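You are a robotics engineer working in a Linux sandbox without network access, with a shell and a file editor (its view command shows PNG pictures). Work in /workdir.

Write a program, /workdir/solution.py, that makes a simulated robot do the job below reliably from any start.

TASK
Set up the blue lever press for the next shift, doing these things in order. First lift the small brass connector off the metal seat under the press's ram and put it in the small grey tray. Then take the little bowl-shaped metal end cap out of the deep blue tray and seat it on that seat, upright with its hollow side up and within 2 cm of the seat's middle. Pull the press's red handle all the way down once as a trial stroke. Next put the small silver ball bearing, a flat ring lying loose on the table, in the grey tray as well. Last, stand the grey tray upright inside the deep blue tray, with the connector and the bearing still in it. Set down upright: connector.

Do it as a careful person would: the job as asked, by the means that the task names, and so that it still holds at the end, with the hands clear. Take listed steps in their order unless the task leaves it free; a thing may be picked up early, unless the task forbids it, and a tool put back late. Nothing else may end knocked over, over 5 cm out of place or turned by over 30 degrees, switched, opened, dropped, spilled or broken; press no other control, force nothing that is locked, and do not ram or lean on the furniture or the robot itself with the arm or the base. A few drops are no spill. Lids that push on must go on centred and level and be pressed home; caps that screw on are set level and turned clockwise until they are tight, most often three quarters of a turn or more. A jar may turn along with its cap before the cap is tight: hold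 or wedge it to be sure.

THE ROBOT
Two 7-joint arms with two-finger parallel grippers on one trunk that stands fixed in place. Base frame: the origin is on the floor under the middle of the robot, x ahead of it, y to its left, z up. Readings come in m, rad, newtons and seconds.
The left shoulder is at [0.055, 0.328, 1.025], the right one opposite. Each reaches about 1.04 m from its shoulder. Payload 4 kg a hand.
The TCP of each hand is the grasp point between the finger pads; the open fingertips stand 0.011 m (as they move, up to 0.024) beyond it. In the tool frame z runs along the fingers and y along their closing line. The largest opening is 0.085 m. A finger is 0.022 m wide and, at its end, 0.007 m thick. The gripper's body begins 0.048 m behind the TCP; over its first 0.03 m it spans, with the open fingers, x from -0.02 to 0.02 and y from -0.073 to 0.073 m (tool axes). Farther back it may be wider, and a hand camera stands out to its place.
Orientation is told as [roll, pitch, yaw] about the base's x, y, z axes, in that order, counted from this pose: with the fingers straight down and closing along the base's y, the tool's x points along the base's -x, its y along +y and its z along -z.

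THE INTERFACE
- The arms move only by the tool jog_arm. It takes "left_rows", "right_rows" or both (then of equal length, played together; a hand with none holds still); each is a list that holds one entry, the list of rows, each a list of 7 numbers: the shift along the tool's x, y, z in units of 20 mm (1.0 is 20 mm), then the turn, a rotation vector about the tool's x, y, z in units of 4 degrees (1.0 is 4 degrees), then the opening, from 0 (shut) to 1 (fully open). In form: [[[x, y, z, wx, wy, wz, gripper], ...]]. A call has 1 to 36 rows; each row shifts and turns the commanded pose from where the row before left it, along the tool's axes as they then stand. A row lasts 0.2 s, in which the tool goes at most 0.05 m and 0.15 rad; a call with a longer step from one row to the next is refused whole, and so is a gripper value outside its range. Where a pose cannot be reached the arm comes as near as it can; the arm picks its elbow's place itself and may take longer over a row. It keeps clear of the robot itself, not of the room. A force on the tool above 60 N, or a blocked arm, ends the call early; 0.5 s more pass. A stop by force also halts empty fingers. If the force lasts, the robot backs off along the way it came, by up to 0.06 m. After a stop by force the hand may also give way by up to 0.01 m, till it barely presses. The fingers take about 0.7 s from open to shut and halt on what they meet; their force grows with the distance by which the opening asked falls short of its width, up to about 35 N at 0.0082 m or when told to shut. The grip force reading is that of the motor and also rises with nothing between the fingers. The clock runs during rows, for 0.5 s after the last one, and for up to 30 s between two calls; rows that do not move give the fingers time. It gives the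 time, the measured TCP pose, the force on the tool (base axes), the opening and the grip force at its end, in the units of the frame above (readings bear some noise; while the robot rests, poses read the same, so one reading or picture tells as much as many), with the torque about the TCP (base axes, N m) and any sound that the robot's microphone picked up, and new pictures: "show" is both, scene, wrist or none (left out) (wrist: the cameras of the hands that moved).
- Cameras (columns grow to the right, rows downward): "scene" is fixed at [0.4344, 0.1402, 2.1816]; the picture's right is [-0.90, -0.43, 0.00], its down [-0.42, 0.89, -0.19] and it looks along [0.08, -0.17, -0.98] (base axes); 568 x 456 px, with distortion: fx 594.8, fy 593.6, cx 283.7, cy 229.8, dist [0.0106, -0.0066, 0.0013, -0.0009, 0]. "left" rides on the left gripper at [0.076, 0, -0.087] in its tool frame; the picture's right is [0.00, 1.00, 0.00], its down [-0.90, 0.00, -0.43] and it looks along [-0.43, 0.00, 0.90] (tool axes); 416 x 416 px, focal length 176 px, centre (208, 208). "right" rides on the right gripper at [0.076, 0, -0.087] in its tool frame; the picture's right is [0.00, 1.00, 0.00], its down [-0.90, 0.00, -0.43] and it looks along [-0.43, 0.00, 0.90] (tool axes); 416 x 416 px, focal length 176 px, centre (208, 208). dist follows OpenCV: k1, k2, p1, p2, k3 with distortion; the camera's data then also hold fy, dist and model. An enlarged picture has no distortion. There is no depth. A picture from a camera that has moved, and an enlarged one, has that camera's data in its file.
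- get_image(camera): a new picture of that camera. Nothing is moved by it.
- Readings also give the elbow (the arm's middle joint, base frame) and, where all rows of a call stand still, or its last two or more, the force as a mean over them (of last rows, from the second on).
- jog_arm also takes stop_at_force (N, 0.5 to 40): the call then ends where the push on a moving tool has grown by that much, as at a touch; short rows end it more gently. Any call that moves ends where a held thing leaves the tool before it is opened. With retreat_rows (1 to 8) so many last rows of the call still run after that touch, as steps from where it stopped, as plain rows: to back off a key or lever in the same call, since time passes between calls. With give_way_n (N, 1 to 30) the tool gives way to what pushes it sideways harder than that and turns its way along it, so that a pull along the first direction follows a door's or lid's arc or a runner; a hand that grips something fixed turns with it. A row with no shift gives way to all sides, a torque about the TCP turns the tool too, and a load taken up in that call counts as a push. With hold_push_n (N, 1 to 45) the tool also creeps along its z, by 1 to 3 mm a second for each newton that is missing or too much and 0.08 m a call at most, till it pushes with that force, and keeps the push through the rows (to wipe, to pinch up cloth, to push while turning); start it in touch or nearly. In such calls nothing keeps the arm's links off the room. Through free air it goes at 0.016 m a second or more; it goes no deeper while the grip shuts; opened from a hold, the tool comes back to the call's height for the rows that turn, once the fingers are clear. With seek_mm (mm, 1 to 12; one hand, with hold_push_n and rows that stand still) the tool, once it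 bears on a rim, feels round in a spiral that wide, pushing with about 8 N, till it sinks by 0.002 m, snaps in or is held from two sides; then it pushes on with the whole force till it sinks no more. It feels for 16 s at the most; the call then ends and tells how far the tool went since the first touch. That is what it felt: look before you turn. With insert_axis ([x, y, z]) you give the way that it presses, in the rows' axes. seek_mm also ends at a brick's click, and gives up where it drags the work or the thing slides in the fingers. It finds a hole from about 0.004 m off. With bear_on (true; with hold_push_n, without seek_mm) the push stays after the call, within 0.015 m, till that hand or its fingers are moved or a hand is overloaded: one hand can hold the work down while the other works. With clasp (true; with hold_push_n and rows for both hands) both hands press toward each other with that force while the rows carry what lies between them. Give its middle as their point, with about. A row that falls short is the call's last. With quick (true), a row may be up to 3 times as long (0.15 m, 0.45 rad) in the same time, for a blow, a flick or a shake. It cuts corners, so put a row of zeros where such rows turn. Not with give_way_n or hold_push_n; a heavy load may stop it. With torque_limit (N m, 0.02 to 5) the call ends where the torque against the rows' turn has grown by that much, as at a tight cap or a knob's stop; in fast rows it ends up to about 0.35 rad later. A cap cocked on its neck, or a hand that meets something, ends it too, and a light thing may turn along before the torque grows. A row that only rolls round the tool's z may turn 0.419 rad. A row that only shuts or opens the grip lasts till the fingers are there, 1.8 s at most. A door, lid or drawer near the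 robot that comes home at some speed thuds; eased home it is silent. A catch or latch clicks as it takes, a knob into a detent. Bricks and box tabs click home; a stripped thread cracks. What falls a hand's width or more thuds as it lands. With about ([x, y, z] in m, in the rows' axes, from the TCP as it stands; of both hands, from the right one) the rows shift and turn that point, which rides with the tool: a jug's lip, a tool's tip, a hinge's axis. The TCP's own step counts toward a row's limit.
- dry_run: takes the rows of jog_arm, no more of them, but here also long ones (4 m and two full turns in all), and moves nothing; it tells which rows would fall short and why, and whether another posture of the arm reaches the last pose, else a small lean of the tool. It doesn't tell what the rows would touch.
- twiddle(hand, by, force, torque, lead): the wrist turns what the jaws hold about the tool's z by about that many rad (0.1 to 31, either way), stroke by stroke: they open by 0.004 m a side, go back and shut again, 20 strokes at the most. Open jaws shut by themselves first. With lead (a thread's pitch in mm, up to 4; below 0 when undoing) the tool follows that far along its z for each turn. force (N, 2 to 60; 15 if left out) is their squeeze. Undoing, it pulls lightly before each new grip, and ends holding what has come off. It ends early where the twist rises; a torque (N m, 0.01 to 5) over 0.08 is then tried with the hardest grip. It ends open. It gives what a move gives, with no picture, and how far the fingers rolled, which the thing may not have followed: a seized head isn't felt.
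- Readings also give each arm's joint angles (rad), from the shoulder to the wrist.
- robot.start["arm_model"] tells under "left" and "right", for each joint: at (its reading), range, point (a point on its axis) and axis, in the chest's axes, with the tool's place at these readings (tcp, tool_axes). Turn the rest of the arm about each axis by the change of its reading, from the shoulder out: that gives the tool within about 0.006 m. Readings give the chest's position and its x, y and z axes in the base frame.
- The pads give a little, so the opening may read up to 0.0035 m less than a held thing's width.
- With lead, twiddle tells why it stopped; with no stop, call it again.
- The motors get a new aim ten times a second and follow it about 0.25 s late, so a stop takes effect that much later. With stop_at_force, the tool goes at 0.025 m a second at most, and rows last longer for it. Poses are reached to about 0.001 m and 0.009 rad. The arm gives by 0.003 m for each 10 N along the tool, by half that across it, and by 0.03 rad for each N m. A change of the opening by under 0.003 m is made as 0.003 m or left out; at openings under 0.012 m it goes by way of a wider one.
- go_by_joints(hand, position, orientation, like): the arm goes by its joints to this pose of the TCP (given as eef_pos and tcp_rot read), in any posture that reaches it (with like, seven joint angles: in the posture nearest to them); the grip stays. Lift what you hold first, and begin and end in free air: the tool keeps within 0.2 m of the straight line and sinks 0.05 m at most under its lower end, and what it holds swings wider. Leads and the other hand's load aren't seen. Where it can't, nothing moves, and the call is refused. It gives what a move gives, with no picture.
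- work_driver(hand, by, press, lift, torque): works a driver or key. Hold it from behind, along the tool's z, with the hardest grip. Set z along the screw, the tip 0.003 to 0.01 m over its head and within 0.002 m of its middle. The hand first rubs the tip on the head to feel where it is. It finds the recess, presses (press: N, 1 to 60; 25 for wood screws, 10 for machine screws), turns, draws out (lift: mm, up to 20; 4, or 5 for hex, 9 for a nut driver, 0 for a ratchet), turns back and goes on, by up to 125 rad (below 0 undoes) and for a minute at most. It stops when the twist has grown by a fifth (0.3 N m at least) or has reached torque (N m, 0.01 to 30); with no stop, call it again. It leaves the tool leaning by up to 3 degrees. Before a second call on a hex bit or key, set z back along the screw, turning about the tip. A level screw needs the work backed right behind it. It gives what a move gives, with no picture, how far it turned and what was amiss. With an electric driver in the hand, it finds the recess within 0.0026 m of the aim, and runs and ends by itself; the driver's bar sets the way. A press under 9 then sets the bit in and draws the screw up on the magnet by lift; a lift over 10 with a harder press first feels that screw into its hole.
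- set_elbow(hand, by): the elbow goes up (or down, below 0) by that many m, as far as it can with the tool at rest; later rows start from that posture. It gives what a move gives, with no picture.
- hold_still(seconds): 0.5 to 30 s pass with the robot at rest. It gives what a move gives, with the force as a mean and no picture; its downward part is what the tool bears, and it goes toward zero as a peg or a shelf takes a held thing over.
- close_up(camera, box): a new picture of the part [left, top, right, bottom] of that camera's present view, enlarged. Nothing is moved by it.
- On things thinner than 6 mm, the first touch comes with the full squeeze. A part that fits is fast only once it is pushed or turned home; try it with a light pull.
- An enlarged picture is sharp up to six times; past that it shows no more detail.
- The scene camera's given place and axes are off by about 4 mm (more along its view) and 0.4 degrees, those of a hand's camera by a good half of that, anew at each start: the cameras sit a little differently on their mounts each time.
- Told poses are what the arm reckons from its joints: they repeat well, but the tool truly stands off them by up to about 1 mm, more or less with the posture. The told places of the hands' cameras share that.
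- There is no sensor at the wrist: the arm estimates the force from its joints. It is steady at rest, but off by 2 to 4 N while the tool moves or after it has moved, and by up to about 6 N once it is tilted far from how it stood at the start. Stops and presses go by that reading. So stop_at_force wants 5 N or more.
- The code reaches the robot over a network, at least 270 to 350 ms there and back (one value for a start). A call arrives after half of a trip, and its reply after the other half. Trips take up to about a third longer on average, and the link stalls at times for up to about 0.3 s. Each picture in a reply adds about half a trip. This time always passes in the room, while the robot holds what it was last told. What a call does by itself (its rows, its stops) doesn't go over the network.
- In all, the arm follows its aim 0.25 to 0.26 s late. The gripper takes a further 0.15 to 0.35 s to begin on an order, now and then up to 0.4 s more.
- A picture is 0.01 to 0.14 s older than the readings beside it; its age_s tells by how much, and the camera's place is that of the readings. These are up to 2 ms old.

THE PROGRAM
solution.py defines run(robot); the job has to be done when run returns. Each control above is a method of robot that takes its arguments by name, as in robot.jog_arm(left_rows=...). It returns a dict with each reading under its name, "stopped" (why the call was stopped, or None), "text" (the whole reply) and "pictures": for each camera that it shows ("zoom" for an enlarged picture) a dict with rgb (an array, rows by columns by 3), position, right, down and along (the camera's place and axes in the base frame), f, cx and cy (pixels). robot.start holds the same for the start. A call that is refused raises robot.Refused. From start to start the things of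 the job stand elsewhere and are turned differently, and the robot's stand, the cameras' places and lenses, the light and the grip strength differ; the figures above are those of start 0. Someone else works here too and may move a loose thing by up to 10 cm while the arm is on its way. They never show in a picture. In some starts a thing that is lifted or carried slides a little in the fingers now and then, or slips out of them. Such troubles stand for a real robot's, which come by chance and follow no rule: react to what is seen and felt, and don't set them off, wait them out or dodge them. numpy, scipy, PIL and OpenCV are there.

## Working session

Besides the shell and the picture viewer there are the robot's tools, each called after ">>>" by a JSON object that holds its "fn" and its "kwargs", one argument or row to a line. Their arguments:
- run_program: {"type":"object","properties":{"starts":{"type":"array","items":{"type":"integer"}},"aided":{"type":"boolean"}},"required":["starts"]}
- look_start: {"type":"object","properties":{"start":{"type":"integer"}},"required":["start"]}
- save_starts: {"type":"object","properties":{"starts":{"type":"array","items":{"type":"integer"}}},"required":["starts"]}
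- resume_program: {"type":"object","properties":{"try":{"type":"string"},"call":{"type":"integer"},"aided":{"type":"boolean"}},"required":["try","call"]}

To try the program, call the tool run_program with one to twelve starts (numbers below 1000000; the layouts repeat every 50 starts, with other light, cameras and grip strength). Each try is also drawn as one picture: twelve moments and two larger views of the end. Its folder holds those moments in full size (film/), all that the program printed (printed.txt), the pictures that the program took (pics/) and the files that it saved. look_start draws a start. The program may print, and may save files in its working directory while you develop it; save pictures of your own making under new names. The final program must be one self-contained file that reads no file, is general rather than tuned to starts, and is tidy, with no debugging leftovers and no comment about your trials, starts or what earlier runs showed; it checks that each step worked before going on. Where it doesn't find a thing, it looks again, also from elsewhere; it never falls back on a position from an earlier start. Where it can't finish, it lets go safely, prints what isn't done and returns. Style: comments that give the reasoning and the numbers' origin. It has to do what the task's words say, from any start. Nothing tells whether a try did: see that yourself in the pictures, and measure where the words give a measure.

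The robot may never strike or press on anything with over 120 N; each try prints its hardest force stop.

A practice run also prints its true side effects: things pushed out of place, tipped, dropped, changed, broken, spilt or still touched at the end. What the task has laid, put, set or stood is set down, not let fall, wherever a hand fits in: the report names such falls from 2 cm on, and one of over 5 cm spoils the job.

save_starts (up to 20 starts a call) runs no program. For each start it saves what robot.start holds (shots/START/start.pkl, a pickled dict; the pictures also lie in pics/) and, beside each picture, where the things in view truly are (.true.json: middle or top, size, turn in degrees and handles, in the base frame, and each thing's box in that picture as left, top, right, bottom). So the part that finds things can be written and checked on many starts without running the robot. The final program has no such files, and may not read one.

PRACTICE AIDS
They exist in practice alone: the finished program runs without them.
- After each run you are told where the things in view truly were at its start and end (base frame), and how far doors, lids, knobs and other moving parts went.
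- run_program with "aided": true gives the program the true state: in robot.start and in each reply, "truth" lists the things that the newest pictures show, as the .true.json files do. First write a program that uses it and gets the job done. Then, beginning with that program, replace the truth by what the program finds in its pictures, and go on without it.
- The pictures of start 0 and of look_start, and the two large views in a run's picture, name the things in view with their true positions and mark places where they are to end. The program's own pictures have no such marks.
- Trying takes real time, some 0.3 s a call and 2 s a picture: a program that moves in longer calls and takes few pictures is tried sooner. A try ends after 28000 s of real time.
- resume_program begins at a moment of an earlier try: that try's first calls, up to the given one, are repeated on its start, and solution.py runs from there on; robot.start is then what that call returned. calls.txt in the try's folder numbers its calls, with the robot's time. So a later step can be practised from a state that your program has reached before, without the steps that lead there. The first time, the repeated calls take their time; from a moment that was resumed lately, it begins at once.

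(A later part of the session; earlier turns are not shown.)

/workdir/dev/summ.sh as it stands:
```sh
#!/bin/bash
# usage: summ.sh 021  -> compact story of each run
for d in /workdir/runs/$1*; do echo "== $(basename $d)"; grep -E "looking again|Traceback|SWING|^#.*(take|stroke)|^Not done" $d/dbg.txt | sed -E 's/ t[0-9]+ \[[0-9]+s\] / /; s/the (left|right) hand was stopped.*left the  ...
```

```bash
cd /workdir/dev; ./summ.sh 021 700
```

```text
== 021_start13
#32 connector R 60u c2.8;#57 cap R 10u c6.3*;#80 cap R 40d c3.3;SLIP;#101 cap R 40d c3.4;#133 cap R 60u c1.0;the grip on the cap missed;#151 cap R 60u c0.6;the grip on the cap missed;#165 cap R 60u c0.6;the grip on the cap missed;#178 cap R 60u c0.6;the grip on the cap missed;Not done, or not confirmed: the cap is on the seat; the trial stroke is made; the bearing is in the grey tray; the grey tray stands in the blue one;

== 021_start18
#26 grey L 30u c6.1*;the grip on the grey missed;#45 grey L 40u c6.1*;#67 connector L 60u c3.2;#89 cap R 10u c4.7*;#121 cap L 55u c1.0;   #125 SWING R from [-1.24  0.3  -0.98  1.26  0.17  1.44 -1.65] ask [-2.14 -0.03 -1.2   1.41 -0.08  1.56 -2.13] got [-1.86 -0.02 -0.94  1.42 -0.07  1.56 -2.15];the R arm did not swing as planned: None;#125 cap L 55u c1.0;#154 stroke ;   #165 SWING R from [-0.58  0.48 -1.11  1.27 -0.15  0.18 -2.14] ask [-0.43  0.55 -1.14  1.25  0.    0.08 -2.23] got [-0.42  0.54 -1.12  1.25 -0.16  0.08 -2.09];   #166 SWING R from [-0.42  0.54 -1.12  1.25 -0.16  0.08 -2.09] ask [-0.26  0.61 -1.13  1.23  0.03 -0.03 -2.21] got [-0.26  0.61 -1.12  1.23 -0.15 -0.02 -2.04];#194 bea

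== 021_start19
#46 connector L 60u c4.1;   #53 SWING L from [ 0.78  0.51  0.29  1.62 -2.28  0.21  2.34] ask [ 0.74  0.56  0.18  1.62 -2.47  0.1   2.4 ] got [ 0.79  0.56  0.25  1.62 -2.3   0.12  2.21];#75 cap R 20u c4.2*;the grip on the cap missed;#100 cap R 10u c4.2*;#122 cap R 55u c1.1;#151 stroke ;   #165 SWING L from [0.88 0.67 0.76 1.44 0.28 0.09 0.16] ask [ 0.88  0.75  0.7   1.42  0.38 -0.01 -0.09] got [ 0.88  0.75  0.7   1.42  0.2  -0.    0.08];   #176 SWING R from [-0.27 -0.16 -0.24  1.36 -0.11  1.17 -0.32] ask [-0.67  0.02 -0.68  1.28 -0.35  0.97 -1.07] got [-0.52  0.01 -0.53  1.29 -0.35  0.97 -1.07];   #190 SWING R from [-0.93  0.16 -0.94  1.21 -0.7   0.77 -1.85] ask [-0.58 -0.02 -0.54  1.29 -0.43

== 021_start20
#34 grey L 20u c5.7*;#57 connector R 60u c2.3;#90 cap R 30u c4.5*;#117 cap R 55u c0.9;   #121 SWING R from [ 0.81  0.99  0.07  1.13 -0.79  0.13  0.62] ask [ 0.83  0.98  0.06  1.21 -1.04 -0.04  0.83] got [ 0.84  0.98  0.08  1.21 -0.82 -0.03  0.59];#145 stroke ;#189 bearing R 0d c0.7;#214 grey R 0d c2.7;   #248 SWING R from [ 0.63  0.09  0.8   1.45  2.24 -0.52  1.62] ask [ 0.75 -0.01  0.93  1.48  2.03 -0.24  1.71] got [ 0.59 -0.    0.78  1.48  2.01 -0.25  1.72];

== 021_start21
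#24 connector L 60u c2.8;#47 cap R 20u c4.2*;SLIP;#70 cap R 20u c4.4*;SLIP;#90 cap R 160d c6.9*;#119 cap R 125d c3.8*;#146 cap R 55u c0.8;   #153 SWING R from [-1.43  0.35 -1.56  1.99  0.17 -0.08 -1.71] ask [-1.51  0.15 -1.64  1.97  0.33 -0.03 -1.84] got [-1.5   0.15 -1.63  1.96  0.17 -0.03 -1.67];   #154 SWING R from [-1.5   0.15 -1.63  1.96  0.17 -0.03 -1.67] ask [-1.58 -0.04 -1.72  1.94  0.36  0.02 -1.82] got [-1.57 -0.05 -1.7   1.94  0.18  0.02 -1.64];   #155 SWING R from [-1.57 -0.05 -1.7   1.94  0.18  0.02 -1.64] ask [-1.66 -0.23 -1.81  1.92  0.39  0.07 -1.81] got [-1.64 -0.25 -1.78  1.92  0.18  0.06 -1.61];#180 stroke ;#225 bearing L 20u c3.8;#251 grey L 0d c2.0;

== 021_start22
#24 connector R 55u c3.0;#48 cap L 10u c3.8*;#74 cap R 55u c1.0;#104 stroke ;#138 bearing L 30u c6.6*;#159 bearing L 0d c1.1;#180 grey L 0d c2.6;

== 021_start23
#24 grey L 50u c5.7*;SLIP;#41 grey L 50u c5.4*;the grey has been moved;#45 grey L 50u c5.5*;#65 connector L 60u c2.6;   #74 SWING L from [ 0.83  0.5   0.39  1.78 -1.09  0.07  1.08] ask [ 0.7   0.52  0.18  1.73 -0.92 -0.01  0.94] got [ 0.7   0.52  0.18  1.73 -1.1  -0.01  1.13];#98 cap R 20u c4.0*;   #104 SWING L from [0.13 0.27 0.16 1.86 0.16 0.3  1.26] ask [ 0.33 -0.04  0.51  1.77  0.29  0.82  1.69] got [ 0.18 -0.04  0.37  1.77  0.28  0.81  1.7 ];SLIP;#128 cap R 20u c4.0*;SLIP;#145 cap R 20u c3.8*;SLIP;#167 cap R 20u c3.9*;SLIP;Not done, or not confirmed: the cap is on the seat; the trial stroke is made; the bearing is in the grey tray; the grey tray stands in the blue one;

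== 021_start24
#24 connector L 60u c2.7;#47 cap R 20u c4.0*;#71 cap R 60u c0.8;#100 stroke ;#143 bearing L 0d c2.2;#166 grey L 10d c3.3;

== 021_start25
#24 grey L 30u c5.6*;#45 connector R 55u c2.6;#72 cap R 10u c4.1*;#96 cap R 55u c1.1;SLIP;#119 cap R 55u c1.2;#147 stroke ;#194 bearing L 10d c4.4;the bearing is not where it was;   #216 SWING L from [ 0.4   0.02  0.28  1.14 -0.71  0.16  1.52] ask [ 0.51 -0.05  0.46  1.2  -0.56  0.34  1.61] got [ 0.35 -0.04  0.31  1.2  -0.58  0.34  1.63];#221 bearing R 10u c4.4*;#243 bearing L 0d c1.2;#267 grey L 0d c2.6;

== 021_start26
#34 connector R 60u c3.2;#59 cap R 10u c3.8*;#81 cap R 55u c0.8;#104 stroke ;   #123 SWING R from [ 0.35 -0.34  0.35  1.66  0.53  1.39  1.27] ask [-0.1   0.03 -0.28  1.7   0.41  0.94  0.38] got [ 0.06  0.02 -0.12  1.7   0.41  0.94  0.38];   #128 SWING R from [-0.9   0.68 -1.39  1.77  0.15  0.14 -1.14] ask [-1.01  0.77 -1.54  1.78  0.17  0.03 -1.4 ] got [-1.01  0.76 -1.54  1.78  0.01  0.03 -1.24];   #129 SWING R from [-1.01  0.76 -1.54  1.78  0.01  0.03 -1.24] ask [-1.08  0.82 -1.64  1.79  0.15 -0.04 -1.53] got [-1.08  0.84 -1.65  1.78 -0.07 -0.04 -1.3 ];#156 bearing L 0d c1.8;#180 grey L 10d c2.7;

== 021_start27
#33 connector L 60u c3.9;   #39 SWING L from [ 0.5   0.97 -0.19  1.14  0.04  0.07  0.45] ask [ 0.48  1.09 -0.31  1.1   0.1  -0.05  0.22] got [ 0.47  1.09 -0.33  1.1  -0.04 -0.05  0.37];#58 cap R 10u c5.0*;the grip on the cap missed;#80 cap R 50u c4.5;#105 stroke ;   #120 SWING R from [-0.62  0.18 -0.7   1.74 -1.22  0.95  0.8 ] ask [-1.34  0.63 -1.55  1.81 -2.17  0.49  0.1 ] got [-1.    0.25 -0.78  1.81 -2.11  0.95 -0.35];the R arm did not swing as planned: None;#120 stroke ;#151 bearing L 20u c4.0;#173 grey L 0d c2.6;

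== 021_start28
#33 grey L 30u c5.6*;#54 connector R 60u c2.3;#81 cap R 10u c3.9*;#106 cap R 55u c1.2;SLIP;#133 cap R 55u c1.2;SLIP;#159 cap R 55u c1.1;#186 stroke ;   #210 SWING R from [-0.9   0.68 -1.38  1.76  0.17  0.14 -1.17] ask [-1.01  0.77 -1.54  1.78  0.21  0.04 -1.43] got [-1.01  0.77 -1.53  1.77  0.03  0.04 -1.26];   #211 SWING R from [-1.01  0.77 -1.53  1.77  0.03  0.04 -1.26] ask [-1.08  0.83 -1.63  1.78  0.19 -0.03 -1.57] got [-1.08  0.83 -1.64  1.78 -0.05 -0.03 -1.33];#238 bearing R 10u c2.9;#266 grey R 0d c2.4;
```

```bash
cd /workdir/runs; for s in 13 23; do echo == $s; awk '/take cap/{p=1} p' 021_start$s/dbg.txt | grep -v "fallen model" | grep -vE "withdraw|find cap|hunt cap|see seat|looking again" | sed 's/; the commanded.*//; s/ jog_arm / /'| cut -c1-150 | head -62; done
```

```text
== 13
#57 t144 [369s] take cap right lean 10u cost 6.3 final False
   #63 t161 see cap       rightz s0.67 v1.00 [ 0.5324 -0.2801  0.757 ] err   1.4  -0.1 dz 0
   #66 t167 see cap       rightz s0.62 v1.00 [ 0.5323 -0.2803  0.757 ] err   1.3  -0.3 dz 0
   #67 t171 right [0.5303, -0.2807, 0.7984] F [1.2, 0.6, 1.6] op 0.056 
   #68 t173 right [0.5307, -0.2809, 0.788] F [1.0, 0.7, 1.8] op 0.056 
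   #69 shut: 0.0376 [ 0.2 -0.2  2.9]
#70 t176 [431s] put cap right lean 10u cost 6.3 final False
   #74 t189 right [0.5927, -0.0724, 0.792] F [0.5, -0.5, 2.3] op 0.0372 
   #75 t192 right [0.5924, -0.0724, 0.7829] F [0.8, 0.4, 2.2] op 0.0372 stopped in row 9 (right hand): the force on the tool changed by as much as was
   #76 t194 right [0.5922, -0.0724, 0.7829] F [1.1, 0.1, 1.8] op 0.0372 stopped in row 3 (right hand): the force on the tool changed by as much as was
   #80 t199 see cap       rightz s0.64 v1.00 [ 0.5939 -0.0716  0.75  ] err   0.9   0.4 dz 0
#80 t199 [504s] take cap right lean 40d cost 3.3 final True
   #86 t211 see cap       rightz s0.58 v1.00 [ 0.5929 -0.0715  0.75  ] err  -0.1   0.5 dz 0
   #89 t217 see cap       rightz s0.53 v1.00 [ 0.5932 -0.0716  0.75  ] err   0.2   0.4 dz 0
   #90 t221 right [0.5878, -0.0676, 0.7922] F [1.4, -2.4, 2.4] op 0.0564 
   #91 t222 right [0.5879, -0.0678, 0.7824] F [0.4, -1.4, 2.4] op 0.0564 
   #92 shut: 0.0376 [-1.  -1.5  5.8]
#93 t226 [573s] put cap right lean 40d cost 3.3 final True
   #94 t228 right [0.5883, -0.0683, 0.8374] F [2.0, -0.9, 0.2] op 0.0 stopped in row 5 (right hand): the held thing left the tool
   #96 t230 see cap       scenez s0.00 v0.00 [ 0.5439 -0.1133  0.75  ] err -46.1 -41.3 dz 0
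   #100 t238 see cap       scenez s0.64 v1.00 [ 0.5915 -0.071   0.75  ] err   1.5   1.0 dz 0
   #101 t238 see cap       scenez s0.66 v1.00 [ 0.5915 -0.0712  0.75  ] err   1.5   0.8 dz 0
#101 t238 [618s] take cap right lean 40d cost 3.4 final True
   #106 t252 see cap       rightz s0.58 v1.00 [ 0.5902 -0.0717  0.75  ] err   0.2   0.3 dz 0
   #109 t258 see cap       rightz s0.53 v1.00 [ 0.5901 -0.0714  0.75  ] err   0.1   0.6 dz 0
   #110 t262 right [0.5834, -0.0674, 0.7917] F [1.5, -1.3, 1.1] op 0.056 
   #111 t264 right [0.5838, -0.0682, 0.7816] F [1.7, -2.6, 3.2] op 0.056 
   #112 shut: 0.0376 [ 1.  -1.2  4.4]
#113 t268 [686s] put cap right lean 40d cost 3.4 final True
   #117 t274 see cap       rightz s0.33 v0.87 [ 0.7641 -0.2413  0.8879] err -10.9   9.7 TILT 2 dz 6
   in hand: slid [-5.0275 -0.7174 -2.989 ] err [-4.9887  2.7721  2.897 ] tilt 2
   #119 t283 right [0.8176, -0.2826, 0.854] F [1.7, -0.9, 0.9] op 0.036 
   #120 t285 right [0.8179, -0.2826, 0.8501] F [0.2, -1.5, 2.5] op 0.036 stopped in row 7 (right hand): the force on the tool changed by as much as wa
   #121 t287 right [0.8183, -0.2818, 0.8501] F [0.5, -1.4, 1.8] op 0.036 stopped in row 6 (right hand): the force on the tool changed by as much as wa
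   #126 t293 see cap       rightz s0.28 v1.00 [ 0.8264 -0.2881  0.81  ] err   1.4  -1.1 TILT 8 dz 1
   #127 t293 see cap       scenez s0.16 v0.33 [ 0.8357 -0.2748  0.81  ] err  10.7  12.2 TILT 8 dz 1
   #132 t306 see cap       scenez s0.06 v0.99 [ 0.6584 -0.1685  0.75  ] err -166.6 118.5 TILT 8 dz -59
   #132 t306 see cap       scenez s0.40 v0.93 [ 0.826  -0.2873  0.81  ] err   1.0  -0.3 TILT 8 dz 1
   #133 t306 see cap       scenez s0.39 v0.96 [ 0.8261 -0.2868  0.81  ] err   1.1   0.2 TILT 8 dz 1
#133 t306 [809s] take cap right lean 60u cost 1.0 final True
   #142 t329 see cap       rightz s0.34 v1.00 [ 0.8274 -0.2877  0.81  ] err   2.4  -0.7 TILT 8 dz 1
   #145 t336 see cap       rightz s0.31 v1.00 [ 0.8261 -0.2881  0.81  ] err   1.1  -1.1 TILT 8 dz 1
   #146 t339 right [0.815, -0.2869, 0.8492] F [0.3, -2.3, 2.2] op 0.0556 
   #147 t341 right [0.8149, -0.287, 0.8384] F [-0.8, -2.8, 3.4] op 0.0556 
   #148 shut: 0.0428 [-1.3 -3.4  4.9]
   #151 t347 see cap       scenez s0.40 v0.97 [ 0.8262 -0.2851  0.81  ] err   0.2  -0.1 TILT 8 dz 1
#151 t347 [908s] take cap right lean 60u cost 0.6 final True
   #155 t352 see cap       rightz s0.34 v1.00 [ 0.8278 -0.2859  0.81  ] err   1.8  -0.9 TILT 8 dz 1
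   #158 t359 see cap       rightz s0.31 v1.00 [ 0.8265 -0.286   0.81  ] err   0.5  -1.0 TILT 8 dz 1
   #159 t363 right [0.8155, -0.2853, 0.8483] F [-1.1, -2.6, 2.5] op 0.0564 
   #160 t365 right [0.8154, -0.2845, 0.8379] F [-0.9, -2.9, 3.0] op 0.0564 
   #161 shut: 0.0428 [-3.8 -5.6  5.4]
   #165 t373 see cap       scenez s0.40 v0.97 [ 0.8262 -0.2851  0.81  ] err   0.2   0.9 TILT 8 dz 1
#165 t373 [980s] take cap right lean 60u cost 0.6 final True
   #169 t379 see cap       rightz s0.34 v1.00 [ 0.8279 -0.286   0.81  ] err   1.9  -0.0 TILT 8 dz 1
   #172 t385 see cap       rightz s0.31 v1.00 [ 0.8265 -0.2863  0.81  ] err   0.5  -0.3 TILT 8 dz 1
   #173 t390 right [0.8162, -0.2856, 0.8486] F [0.1, -2.0, 1.3] op 0.0564 
   #174 t392 right [0.8153, -0.2849, 0.8382] F [-0.3, -3.8, 3.0] op 0.0564 
   #175 shut: 0.0428 [-2.6 -4.6  5.2]
   #178 t398 see cap       scenez s0.39 v0.97 [ 0.8262 -0.2848  0.81  ] err   1.2   0.2 TILT 8 dz 1
#178 t398 [1053s] take cap right lean 60u cost 0.6 final True
   #182 t404 see cap       rightz s0.34 v1.00 [ 0.8279 -0.2861  0.81  ] err   2.9  -1.1 TILT 8 dz 1
== 23
#98 t206 [531s] take cap right lean 20u cost 4.0 final False
   #104 SWING left from [0.13 0.27 0.16 1.86 0.16 0.3  1.26] ask [ 0.33 -0.04  0.51  1.77  0.29  0.82  1.69] got [ 0.18 -0.04  0.37  1.77  0.28  0.81 
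   #111 t241 see cap       rightz s0.67 v1.00 [ 0.4734 -0.0441  0.757 ] err  -0.6  -0.1 dz 0
   #114 t247 see cap       rightz s0.64 v1.00 [ 0.4731 -0.0445  0.757 ] err  -0.9  -0.5 dz 0
   #115 t251 right [0.4706, -0.0405, 0.7996] F [-0.6, 0.4, 1.4] op 0.056 
   #116 t253 right [0.471, -0.0406, 0.7898] F [-1.0, -0.1, 0.1] op 0.056 
   #117 shut: 0.0368 [-1.6 -0.3  2.2]
   #118 t257 right [0.4711, -0.0407, 0.7992] F [-0.7, 0.3, 0.1] op 0.0 stopped in row 4 (right hand): the held thing left the tool
   #121 t261 see cap       scenez s0.17 v0.44 [ 0.489  -0.0374  0.757 ] err  11.0  11.6 dz 0
   #127 t278 see cap       scenez s0.64 v1.00 [ 0.4766 -0.0471  0.757 ] err  -1.4   1.9 dz 0
   #128 t278 see cap       scenez s0.63 v1.00 [ 0.4767 -0.047   0.757 ] err  -1.3   2.0 dz 0
#128 t278 [696s] take cap right lean 20u cost 4.0 final False
   #135 t302 see cap       rightz s0.68 v1.00 [ 0.4777 -0.0501  0.757 ] err  -0.3  -1.1 dz 0
   #138 t308 see cap       rightz s0.63 v1.00 [ 0.4777 -0.0505  0.757 ] err  -0.3  -1.5 dz 0
   #139 t312 right [0.4758, -0.0465, 0.7997] F [-1.2, 0.5, 1.6] op 0.0564 
   #140 t314 right [0.4759, -0.0463, 0.79] F [-1.1, 0.1, 1.5] op 0.0564 
   #141 shut: 0.0360 [-1.6 -1.7  6. ]
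   #142 t318 right [0.475, -0.0465, 0.7987] F [-0.4, 0.9, -0.3] op 0.0252 stopped in row 4 (right hand): the held thing left the tool
   #145 t323 see cap       scenez s0.54 v0.31 [ 0.4857 -0.05    0.757 ] err  -1.3   2.0 dz 0
#145 t323 [792s] take cap right lean 20u cost 3.8 final False
   #149 t331 see cap       rightz s0.68 v1.00 [ 0.4866 -0.0528  0.757 ] err  -0.4  -0.8 dz 0
   #152 t337 see cap       rightz s0.64 v1.00 [ 0.4866 -0.0533  0.757 ] err  -0.4  -1.3 dz 0
   #153 t341 right [0.4857, -0.0493, 0.7991] F [-0.1, -0.3, 0.5] op 0.056 
   #154 t343 right [0.4859, -0.0486, 0.7902] F [0.1, -0.1, 0.4] op 0.056 
   #155 shut: 0.0352 [-1.3 -0.3  6. ]
   #156 t347 right [0.4868, -0.0486, 0.7993] F [-0.1, 1.5, 0.5] op 0.0 stopped in row 4 (right hand): the held thing left the tool
   #159 t351 see cap       scenez s0.02 v0.39 [ 0.5062 -0.0483  0.757 ] err  18.2  12.7 dz 0
   #166 t370 see cap       scenez s0.59 v1.00 [ 0.4867 -0.0584  0.757 ] err  -1.3   2.6 dz 0
   #167 t370 see cap       scenez s0.59 v1.00 [ 0.4868 -0.0582  0.757 ] err  -1.2   2.8 dz 0
#167 t370 [908s] take cap right lean 20u cost 3.9 final False
   #174 t394 see cap       rightz s0.69 v1.00 [ 0.4877 -0.0611  0.757 ] err  -0.3  -0.1 dz 0
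   #177 t400 see cap       rightz s0.63 v0.96 [ 0.4877 -0.0613  0.757 ] err  -0.3  -0.3 dz 0
   #178 t404 right [0.4883, -0.0574, 0.8] F [0.1, 0.8, 1.7] op 0.0564 
   #179 t406 right [0.4875, -0.0567, 0.7901] F [-0.8, 0.2, -0.3] op 0.0564 
   #180 shut: 0.0356 [0.3 0.5 3.8]
   #181 t410 right [0.4874, -0.0574, 0.7992] F [-1.0, -0.9, 0.7] op 0.0 stopped in row 4 (right hand): the held thing left the tool
Not done, or not confirmed: the cap is on the seat; the trial stroke is made; the bearing is in the grey tray; the grey tray stands in the blue one
END #188 t432 [1036s]
```

```bash
cd /workdir/runs; f(){ grep -B$3 -m${4:-1} "$2" 021_start$1/dbg.txt | grep -vE "fallen model|SWING" | sed 's/; the commanded.*//; s/ jog_arm / /' | cut -c1-150; echo; }; f 18 "grey missed" 7; f 19 "cap missed" 8; f 27 "cap missed" 8; f 21 "left the tool; the.*again" 8 2; f 28 "left the tool; the.*again" 6 2; f 25 "not where" 8; f 23 "has been moved" 16
```

```text
   #26 t68 see bearing   scenez s0.72 v1.00 [0.5402 0.6424 0.75  ] err  -2.8  -0.6 dz 0
#26 t68 [227s] take grey left lean 30u cost 6.1 final False
   #32 t89 see grey      leftz  s0.73 v0.78 [0.6968 0.7459 0.75  ] err   0.8  -1.1 yaw -0.2 dz 0
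   #35 t94 see grey      leftz  s0.71 v0.80 [0.6966 0.7459 0.75  ] err   0.6  -1.1 yaw -0.4 dz 0
   #36 t96 left [0.6502, 0.8066, 0.8168] F [1.4, -1.9, -0.9] op 0.0363 
   #37 t98 left [0.6503, 0.8076, 0.8071] F [0.2, -1.9, 0.4] op 0.0363 
   #38 shut: 0.0000 [ 0.6  0.1 -0.3]
the grip on the grey missed; looking again

   #71 t144 left [0.7625, 0.1944, 0.7908] F [-1.2, 1.0, 4.3] op 0.0118 stopped in row 9 (left hand): the force on the tool changed by as much as was a
   #75 t150 see connector leftz  s0.39 v1.00 [0.7636 0.1877 0.757 ] err  -0.4  -0.3 dz 0
#75 t150 [380s] take cap right lean 20u cost 4.2 final False
   #84 t176 see cap       rightz s0.68 v1.00 [ 0.511  -0.0498  0.757 ] err   1.0  -0.8 dz 0
   #87 t182 see cap       rightz s0.64 v1.00 [ 0.5109 -0.0497  0.757 ] err   0.9  -0.7 dz 0
   #88 t186 right [0.5073, -0.0478, 0.7996] F [0.8, 1.9, 0.6] op 0.0559 
   #89 t188 right [0.5072, -0.0476, 0.7895] F [0.7, 1.2, 1.1] op 0.0559 
   #90 shut: 0.0000 [0.7 1.2 1.1]
the grip on the cap missed; looking again

   #54 t135 left [0.7308, 0.163, 0.7911] F [-0.9, -0.9, 4.7] op 0.0115 
   #58 t141 see connector leftz  s0.47 v1.00 [0.7327 0.1571 0.757 ] err   0.7   0.1 dz 0
#58 t141 [355s] take cap right lean 10u cost 5.0 final False
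   #66 t164 see cap       rightz s0.66 v1.00 [ 0.5096 -0.1658  0.757 ] err  -0.4   0.2 dz 0
   #69 t170 see cap       rightz s0.61 v1.00 [ 0.5094 -0.1659  0.757 ] err  -0.6   0.1 dz 0
   #70 t175 right [0.5072, -0.1667, 0.7987] F [0.0, -0.5, 0.9] op 0.0563 
   #71 t176 right [0.5079, -0.1664, 0.7891] F [-0.4, -0.4, 1.6] op 0.056 
   #72 shut: 0.0000 [-0.5 -0.4  1.6]
the grip on the cap missed; looking again

#47 t126 [351s] take cap right lean 20u cost 4.2 final False
   #55 t149 see cap       rightz s0.68 v1.00 [0.4441 0.0276 0.757 ] err  -0.9  -0.4 dz 0
   #58 t155 see cap       rightz s0.60 v1.00 [0.4441 0.0276 0.757 ] err  -0.9  -0.4 dz 0
   #59 t159 right [0.4426, 0.0228, 0.7988] F [0.0, -0.1, 0.8] op 0.056 
   #60 t160 right [0.4433, 0.0223, 0.7894] F [0.3, -0.7, 1.4] op 0.056 
   #61 shut: 0.0372 [ 0.1 -1.1  1.4]
#62 t164 [425s] put cap right lean 20u cost 4.2 final False
   #63 t167 right [0.4575, 0.0246, 0.9192] F [0.8, -0.8, 1.0] op 0.0 heard: thud stopped in row 10 (right hand): the held thing left the tool
the right hand was stopped: stopped in row 10 (right hand): the held thing left the tool
--
#70 t177 [462s] take cap right lean 20u cost 4.4 final False
   #75 t192 see cap       rightz s0.68 v1.00 [0.4545 0.0293 0.757 ] err  -0.5  -0.7 dz 0
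   #78 t198 see cap       rightz s0.61 v1.00 [0.4544 0.0291 0.757 ] err  -0.6  -0.9 dz 0
   #79 t202 right [0.4535, 0.025, 0.7994] F [-1.0, 0.0, 1.6] op 0.0564 
   #80 t204 right [0.454, 0.0249, 0.7895] F [1.0, 1.3, 1.4] op 0.0564 
   #81 shut: 0.0372 [-0.3  1.5  1.5]
#82 t207 [519s] put cap right lean 20u cost 4.4 final False
   #83 t211 right [0.4765, 0.0281, 0.9502] F [-0.5, -2.2, 1.1] op 0.0008 heard: thud stopped in row 13 (right hand): the held thing left the tool
the right hand was stopped: stopped in row 13 (right hand): the held thing left the tool

   #115 t273 see cap       rightz s0.66 v1.00 [ 0.6218 -0.1826  0.75  ] err   0.8   1.4 dz 0
   #118 t278 see cap       rightz s0.67 v1.00 [ 0.6219 -0.1831  0.75  ] err   0.9   0.9 dz 0
   #119 t282 right [0.6155, -0.1739, 0.7887] F [-1.5, 0.5, -1.3] op 0.0568 
   #120 t284 right [0.6156, -0.1743, 0.7792] F [-3.1, 0.5, -1.2] op 0.0568 
   #121 shut: 0.0365 [-3.7  1.6  3. ]
   #122 t288 right [0.6155, -0.1752, 0.7892] F [-1.2, 1.4, -1.0] op 0.0 stopped in row 4 (right hand): the held thing left the tool
the right hand was stopped: stopped in row 4 (right hand): the held thing left the tool
--
   #141 t336 see cap       rightz s0.65 v1.00 [ 0.6277 -0.1913  0.75  ] err   0.7   1.7 dz 0
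   #144 t342 see cap       rightz s0.67 v1.00 [ 0.6279 -0.1916  0.75  ] err   0.9   1.4 dz 0
   #145 t346 right [0.622, -0.1838, 0.7891] F [-1.2, 0.0, -0.3] op 0.0565 
   #146 t348 right [0.6221, -0.1835, 0.7793] F [-0.4, 0.2, -0.6] op 0.0565 
   #147 shut: 0.0387 [-2.2  0.9  2.4]
   #148 t351 right [0.6216, -0.1843, 0.789] F [-1.8, 0.9, -0.6] op 0.0 stopped in row 4 (right hand): the held thing left the tool
the right hand was stopped: stopped in row 4 (right hand): the held thing left the tool

   #177 t412 left [0.8064, -0.1996, 0.8464] F [-1.4, 0.8, 4.7] op 0.0287 
#190 t448 [1175s] find cap
#190 t448 [1175s] peek [ 0.8197 -0.2119  0.81  ]
   #193 t453 see seat      leftz  s0.62 v0.90 [ 0.8199 -0.2115  0.    ] err  -0.1   0.5
   #194 t453 see cap       leftz  s0.49 v1.00 [ 0.82   -0.2115  0.81  ] err  -0.0   0.5 dz 0
#194 t453 [1194s] take bearing left lean 10d cost 4.4 final True
   #204 t474 see bearing   leftz  s0.74 v1.00 [ 0.5844 -0.1644  0.75  ] err  -1.6   1.6 dz 0
   #208 t480 see bearing   leftz  s0.07 v0.06 [ 0.4819 -0.1115  0.757 ] err -104.1  54.5 dz 7
the bearing is not where it was; looking again

   #23 t66 see bearing   scenez s0.12 v0.69 [ 0.8108 -0.2198  0.81  ] err  60.8 -104.8 dz 60
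   #24 t66 see bearing   scenez s0.70 v1.00 [ 0.7484 -0.1129  0.75  ] err  -1.6   2.1 dz 0
#24 t66 [227s] take grey left lean 50u cost 5.7 final False
   #30 t85 see grey      leftz  s0.66 v0.64 [0.9169 0.0846 0.75  ] err  -2.1   0.6 yaw -0.0 dz 0
   #33 t91 see grey      leftz  s0.66 v0.67 [0.9169 0.0848 0.75  ] err  -2.1   0.8 yaw 0.1 dz 0
   #34 t94 left [0.8786, 0.0178, 0.8119] F [0.2, 0.7, 0.3] op 0.0364 
   #35 t96 left [0.8788, 0.0181, 0.8025] F [0.1, 0.5, 1.0] op 0.0364 
   #36 shut: 0.0168 [1.1 0.7 1.1]
#37 t99 [276s] put grey left lean 50u cost 5.7 final False
   #38 t101 left [0.8582, 0.0332, 0.8418] F [1.8, -0.3, 0.4] op 0.0 stopped in row 5 (left hand): the held thing left the tool
the left hand was stopped: stopped in row 5 (left hand): the held thing left the tool
#38 t101 [281s] withdraw 
#40 t104 [286s] find grey
   #41 t104 see grey      scenez s0.35 v0.77 [0.9055 0.1145 0.75  ] err -13.5  27.5 yaw 89.5 dz 0
#41 t104 [289s] take grey left lean 50u cost 5.4 final False
   #45 t109 see grey      leftz  s0.69 v0.67 [0.9169 0.0871 0.75  ] err  -2.1   0.1 yaw -0.1 dz 0
the grey has been moved; looking again
```

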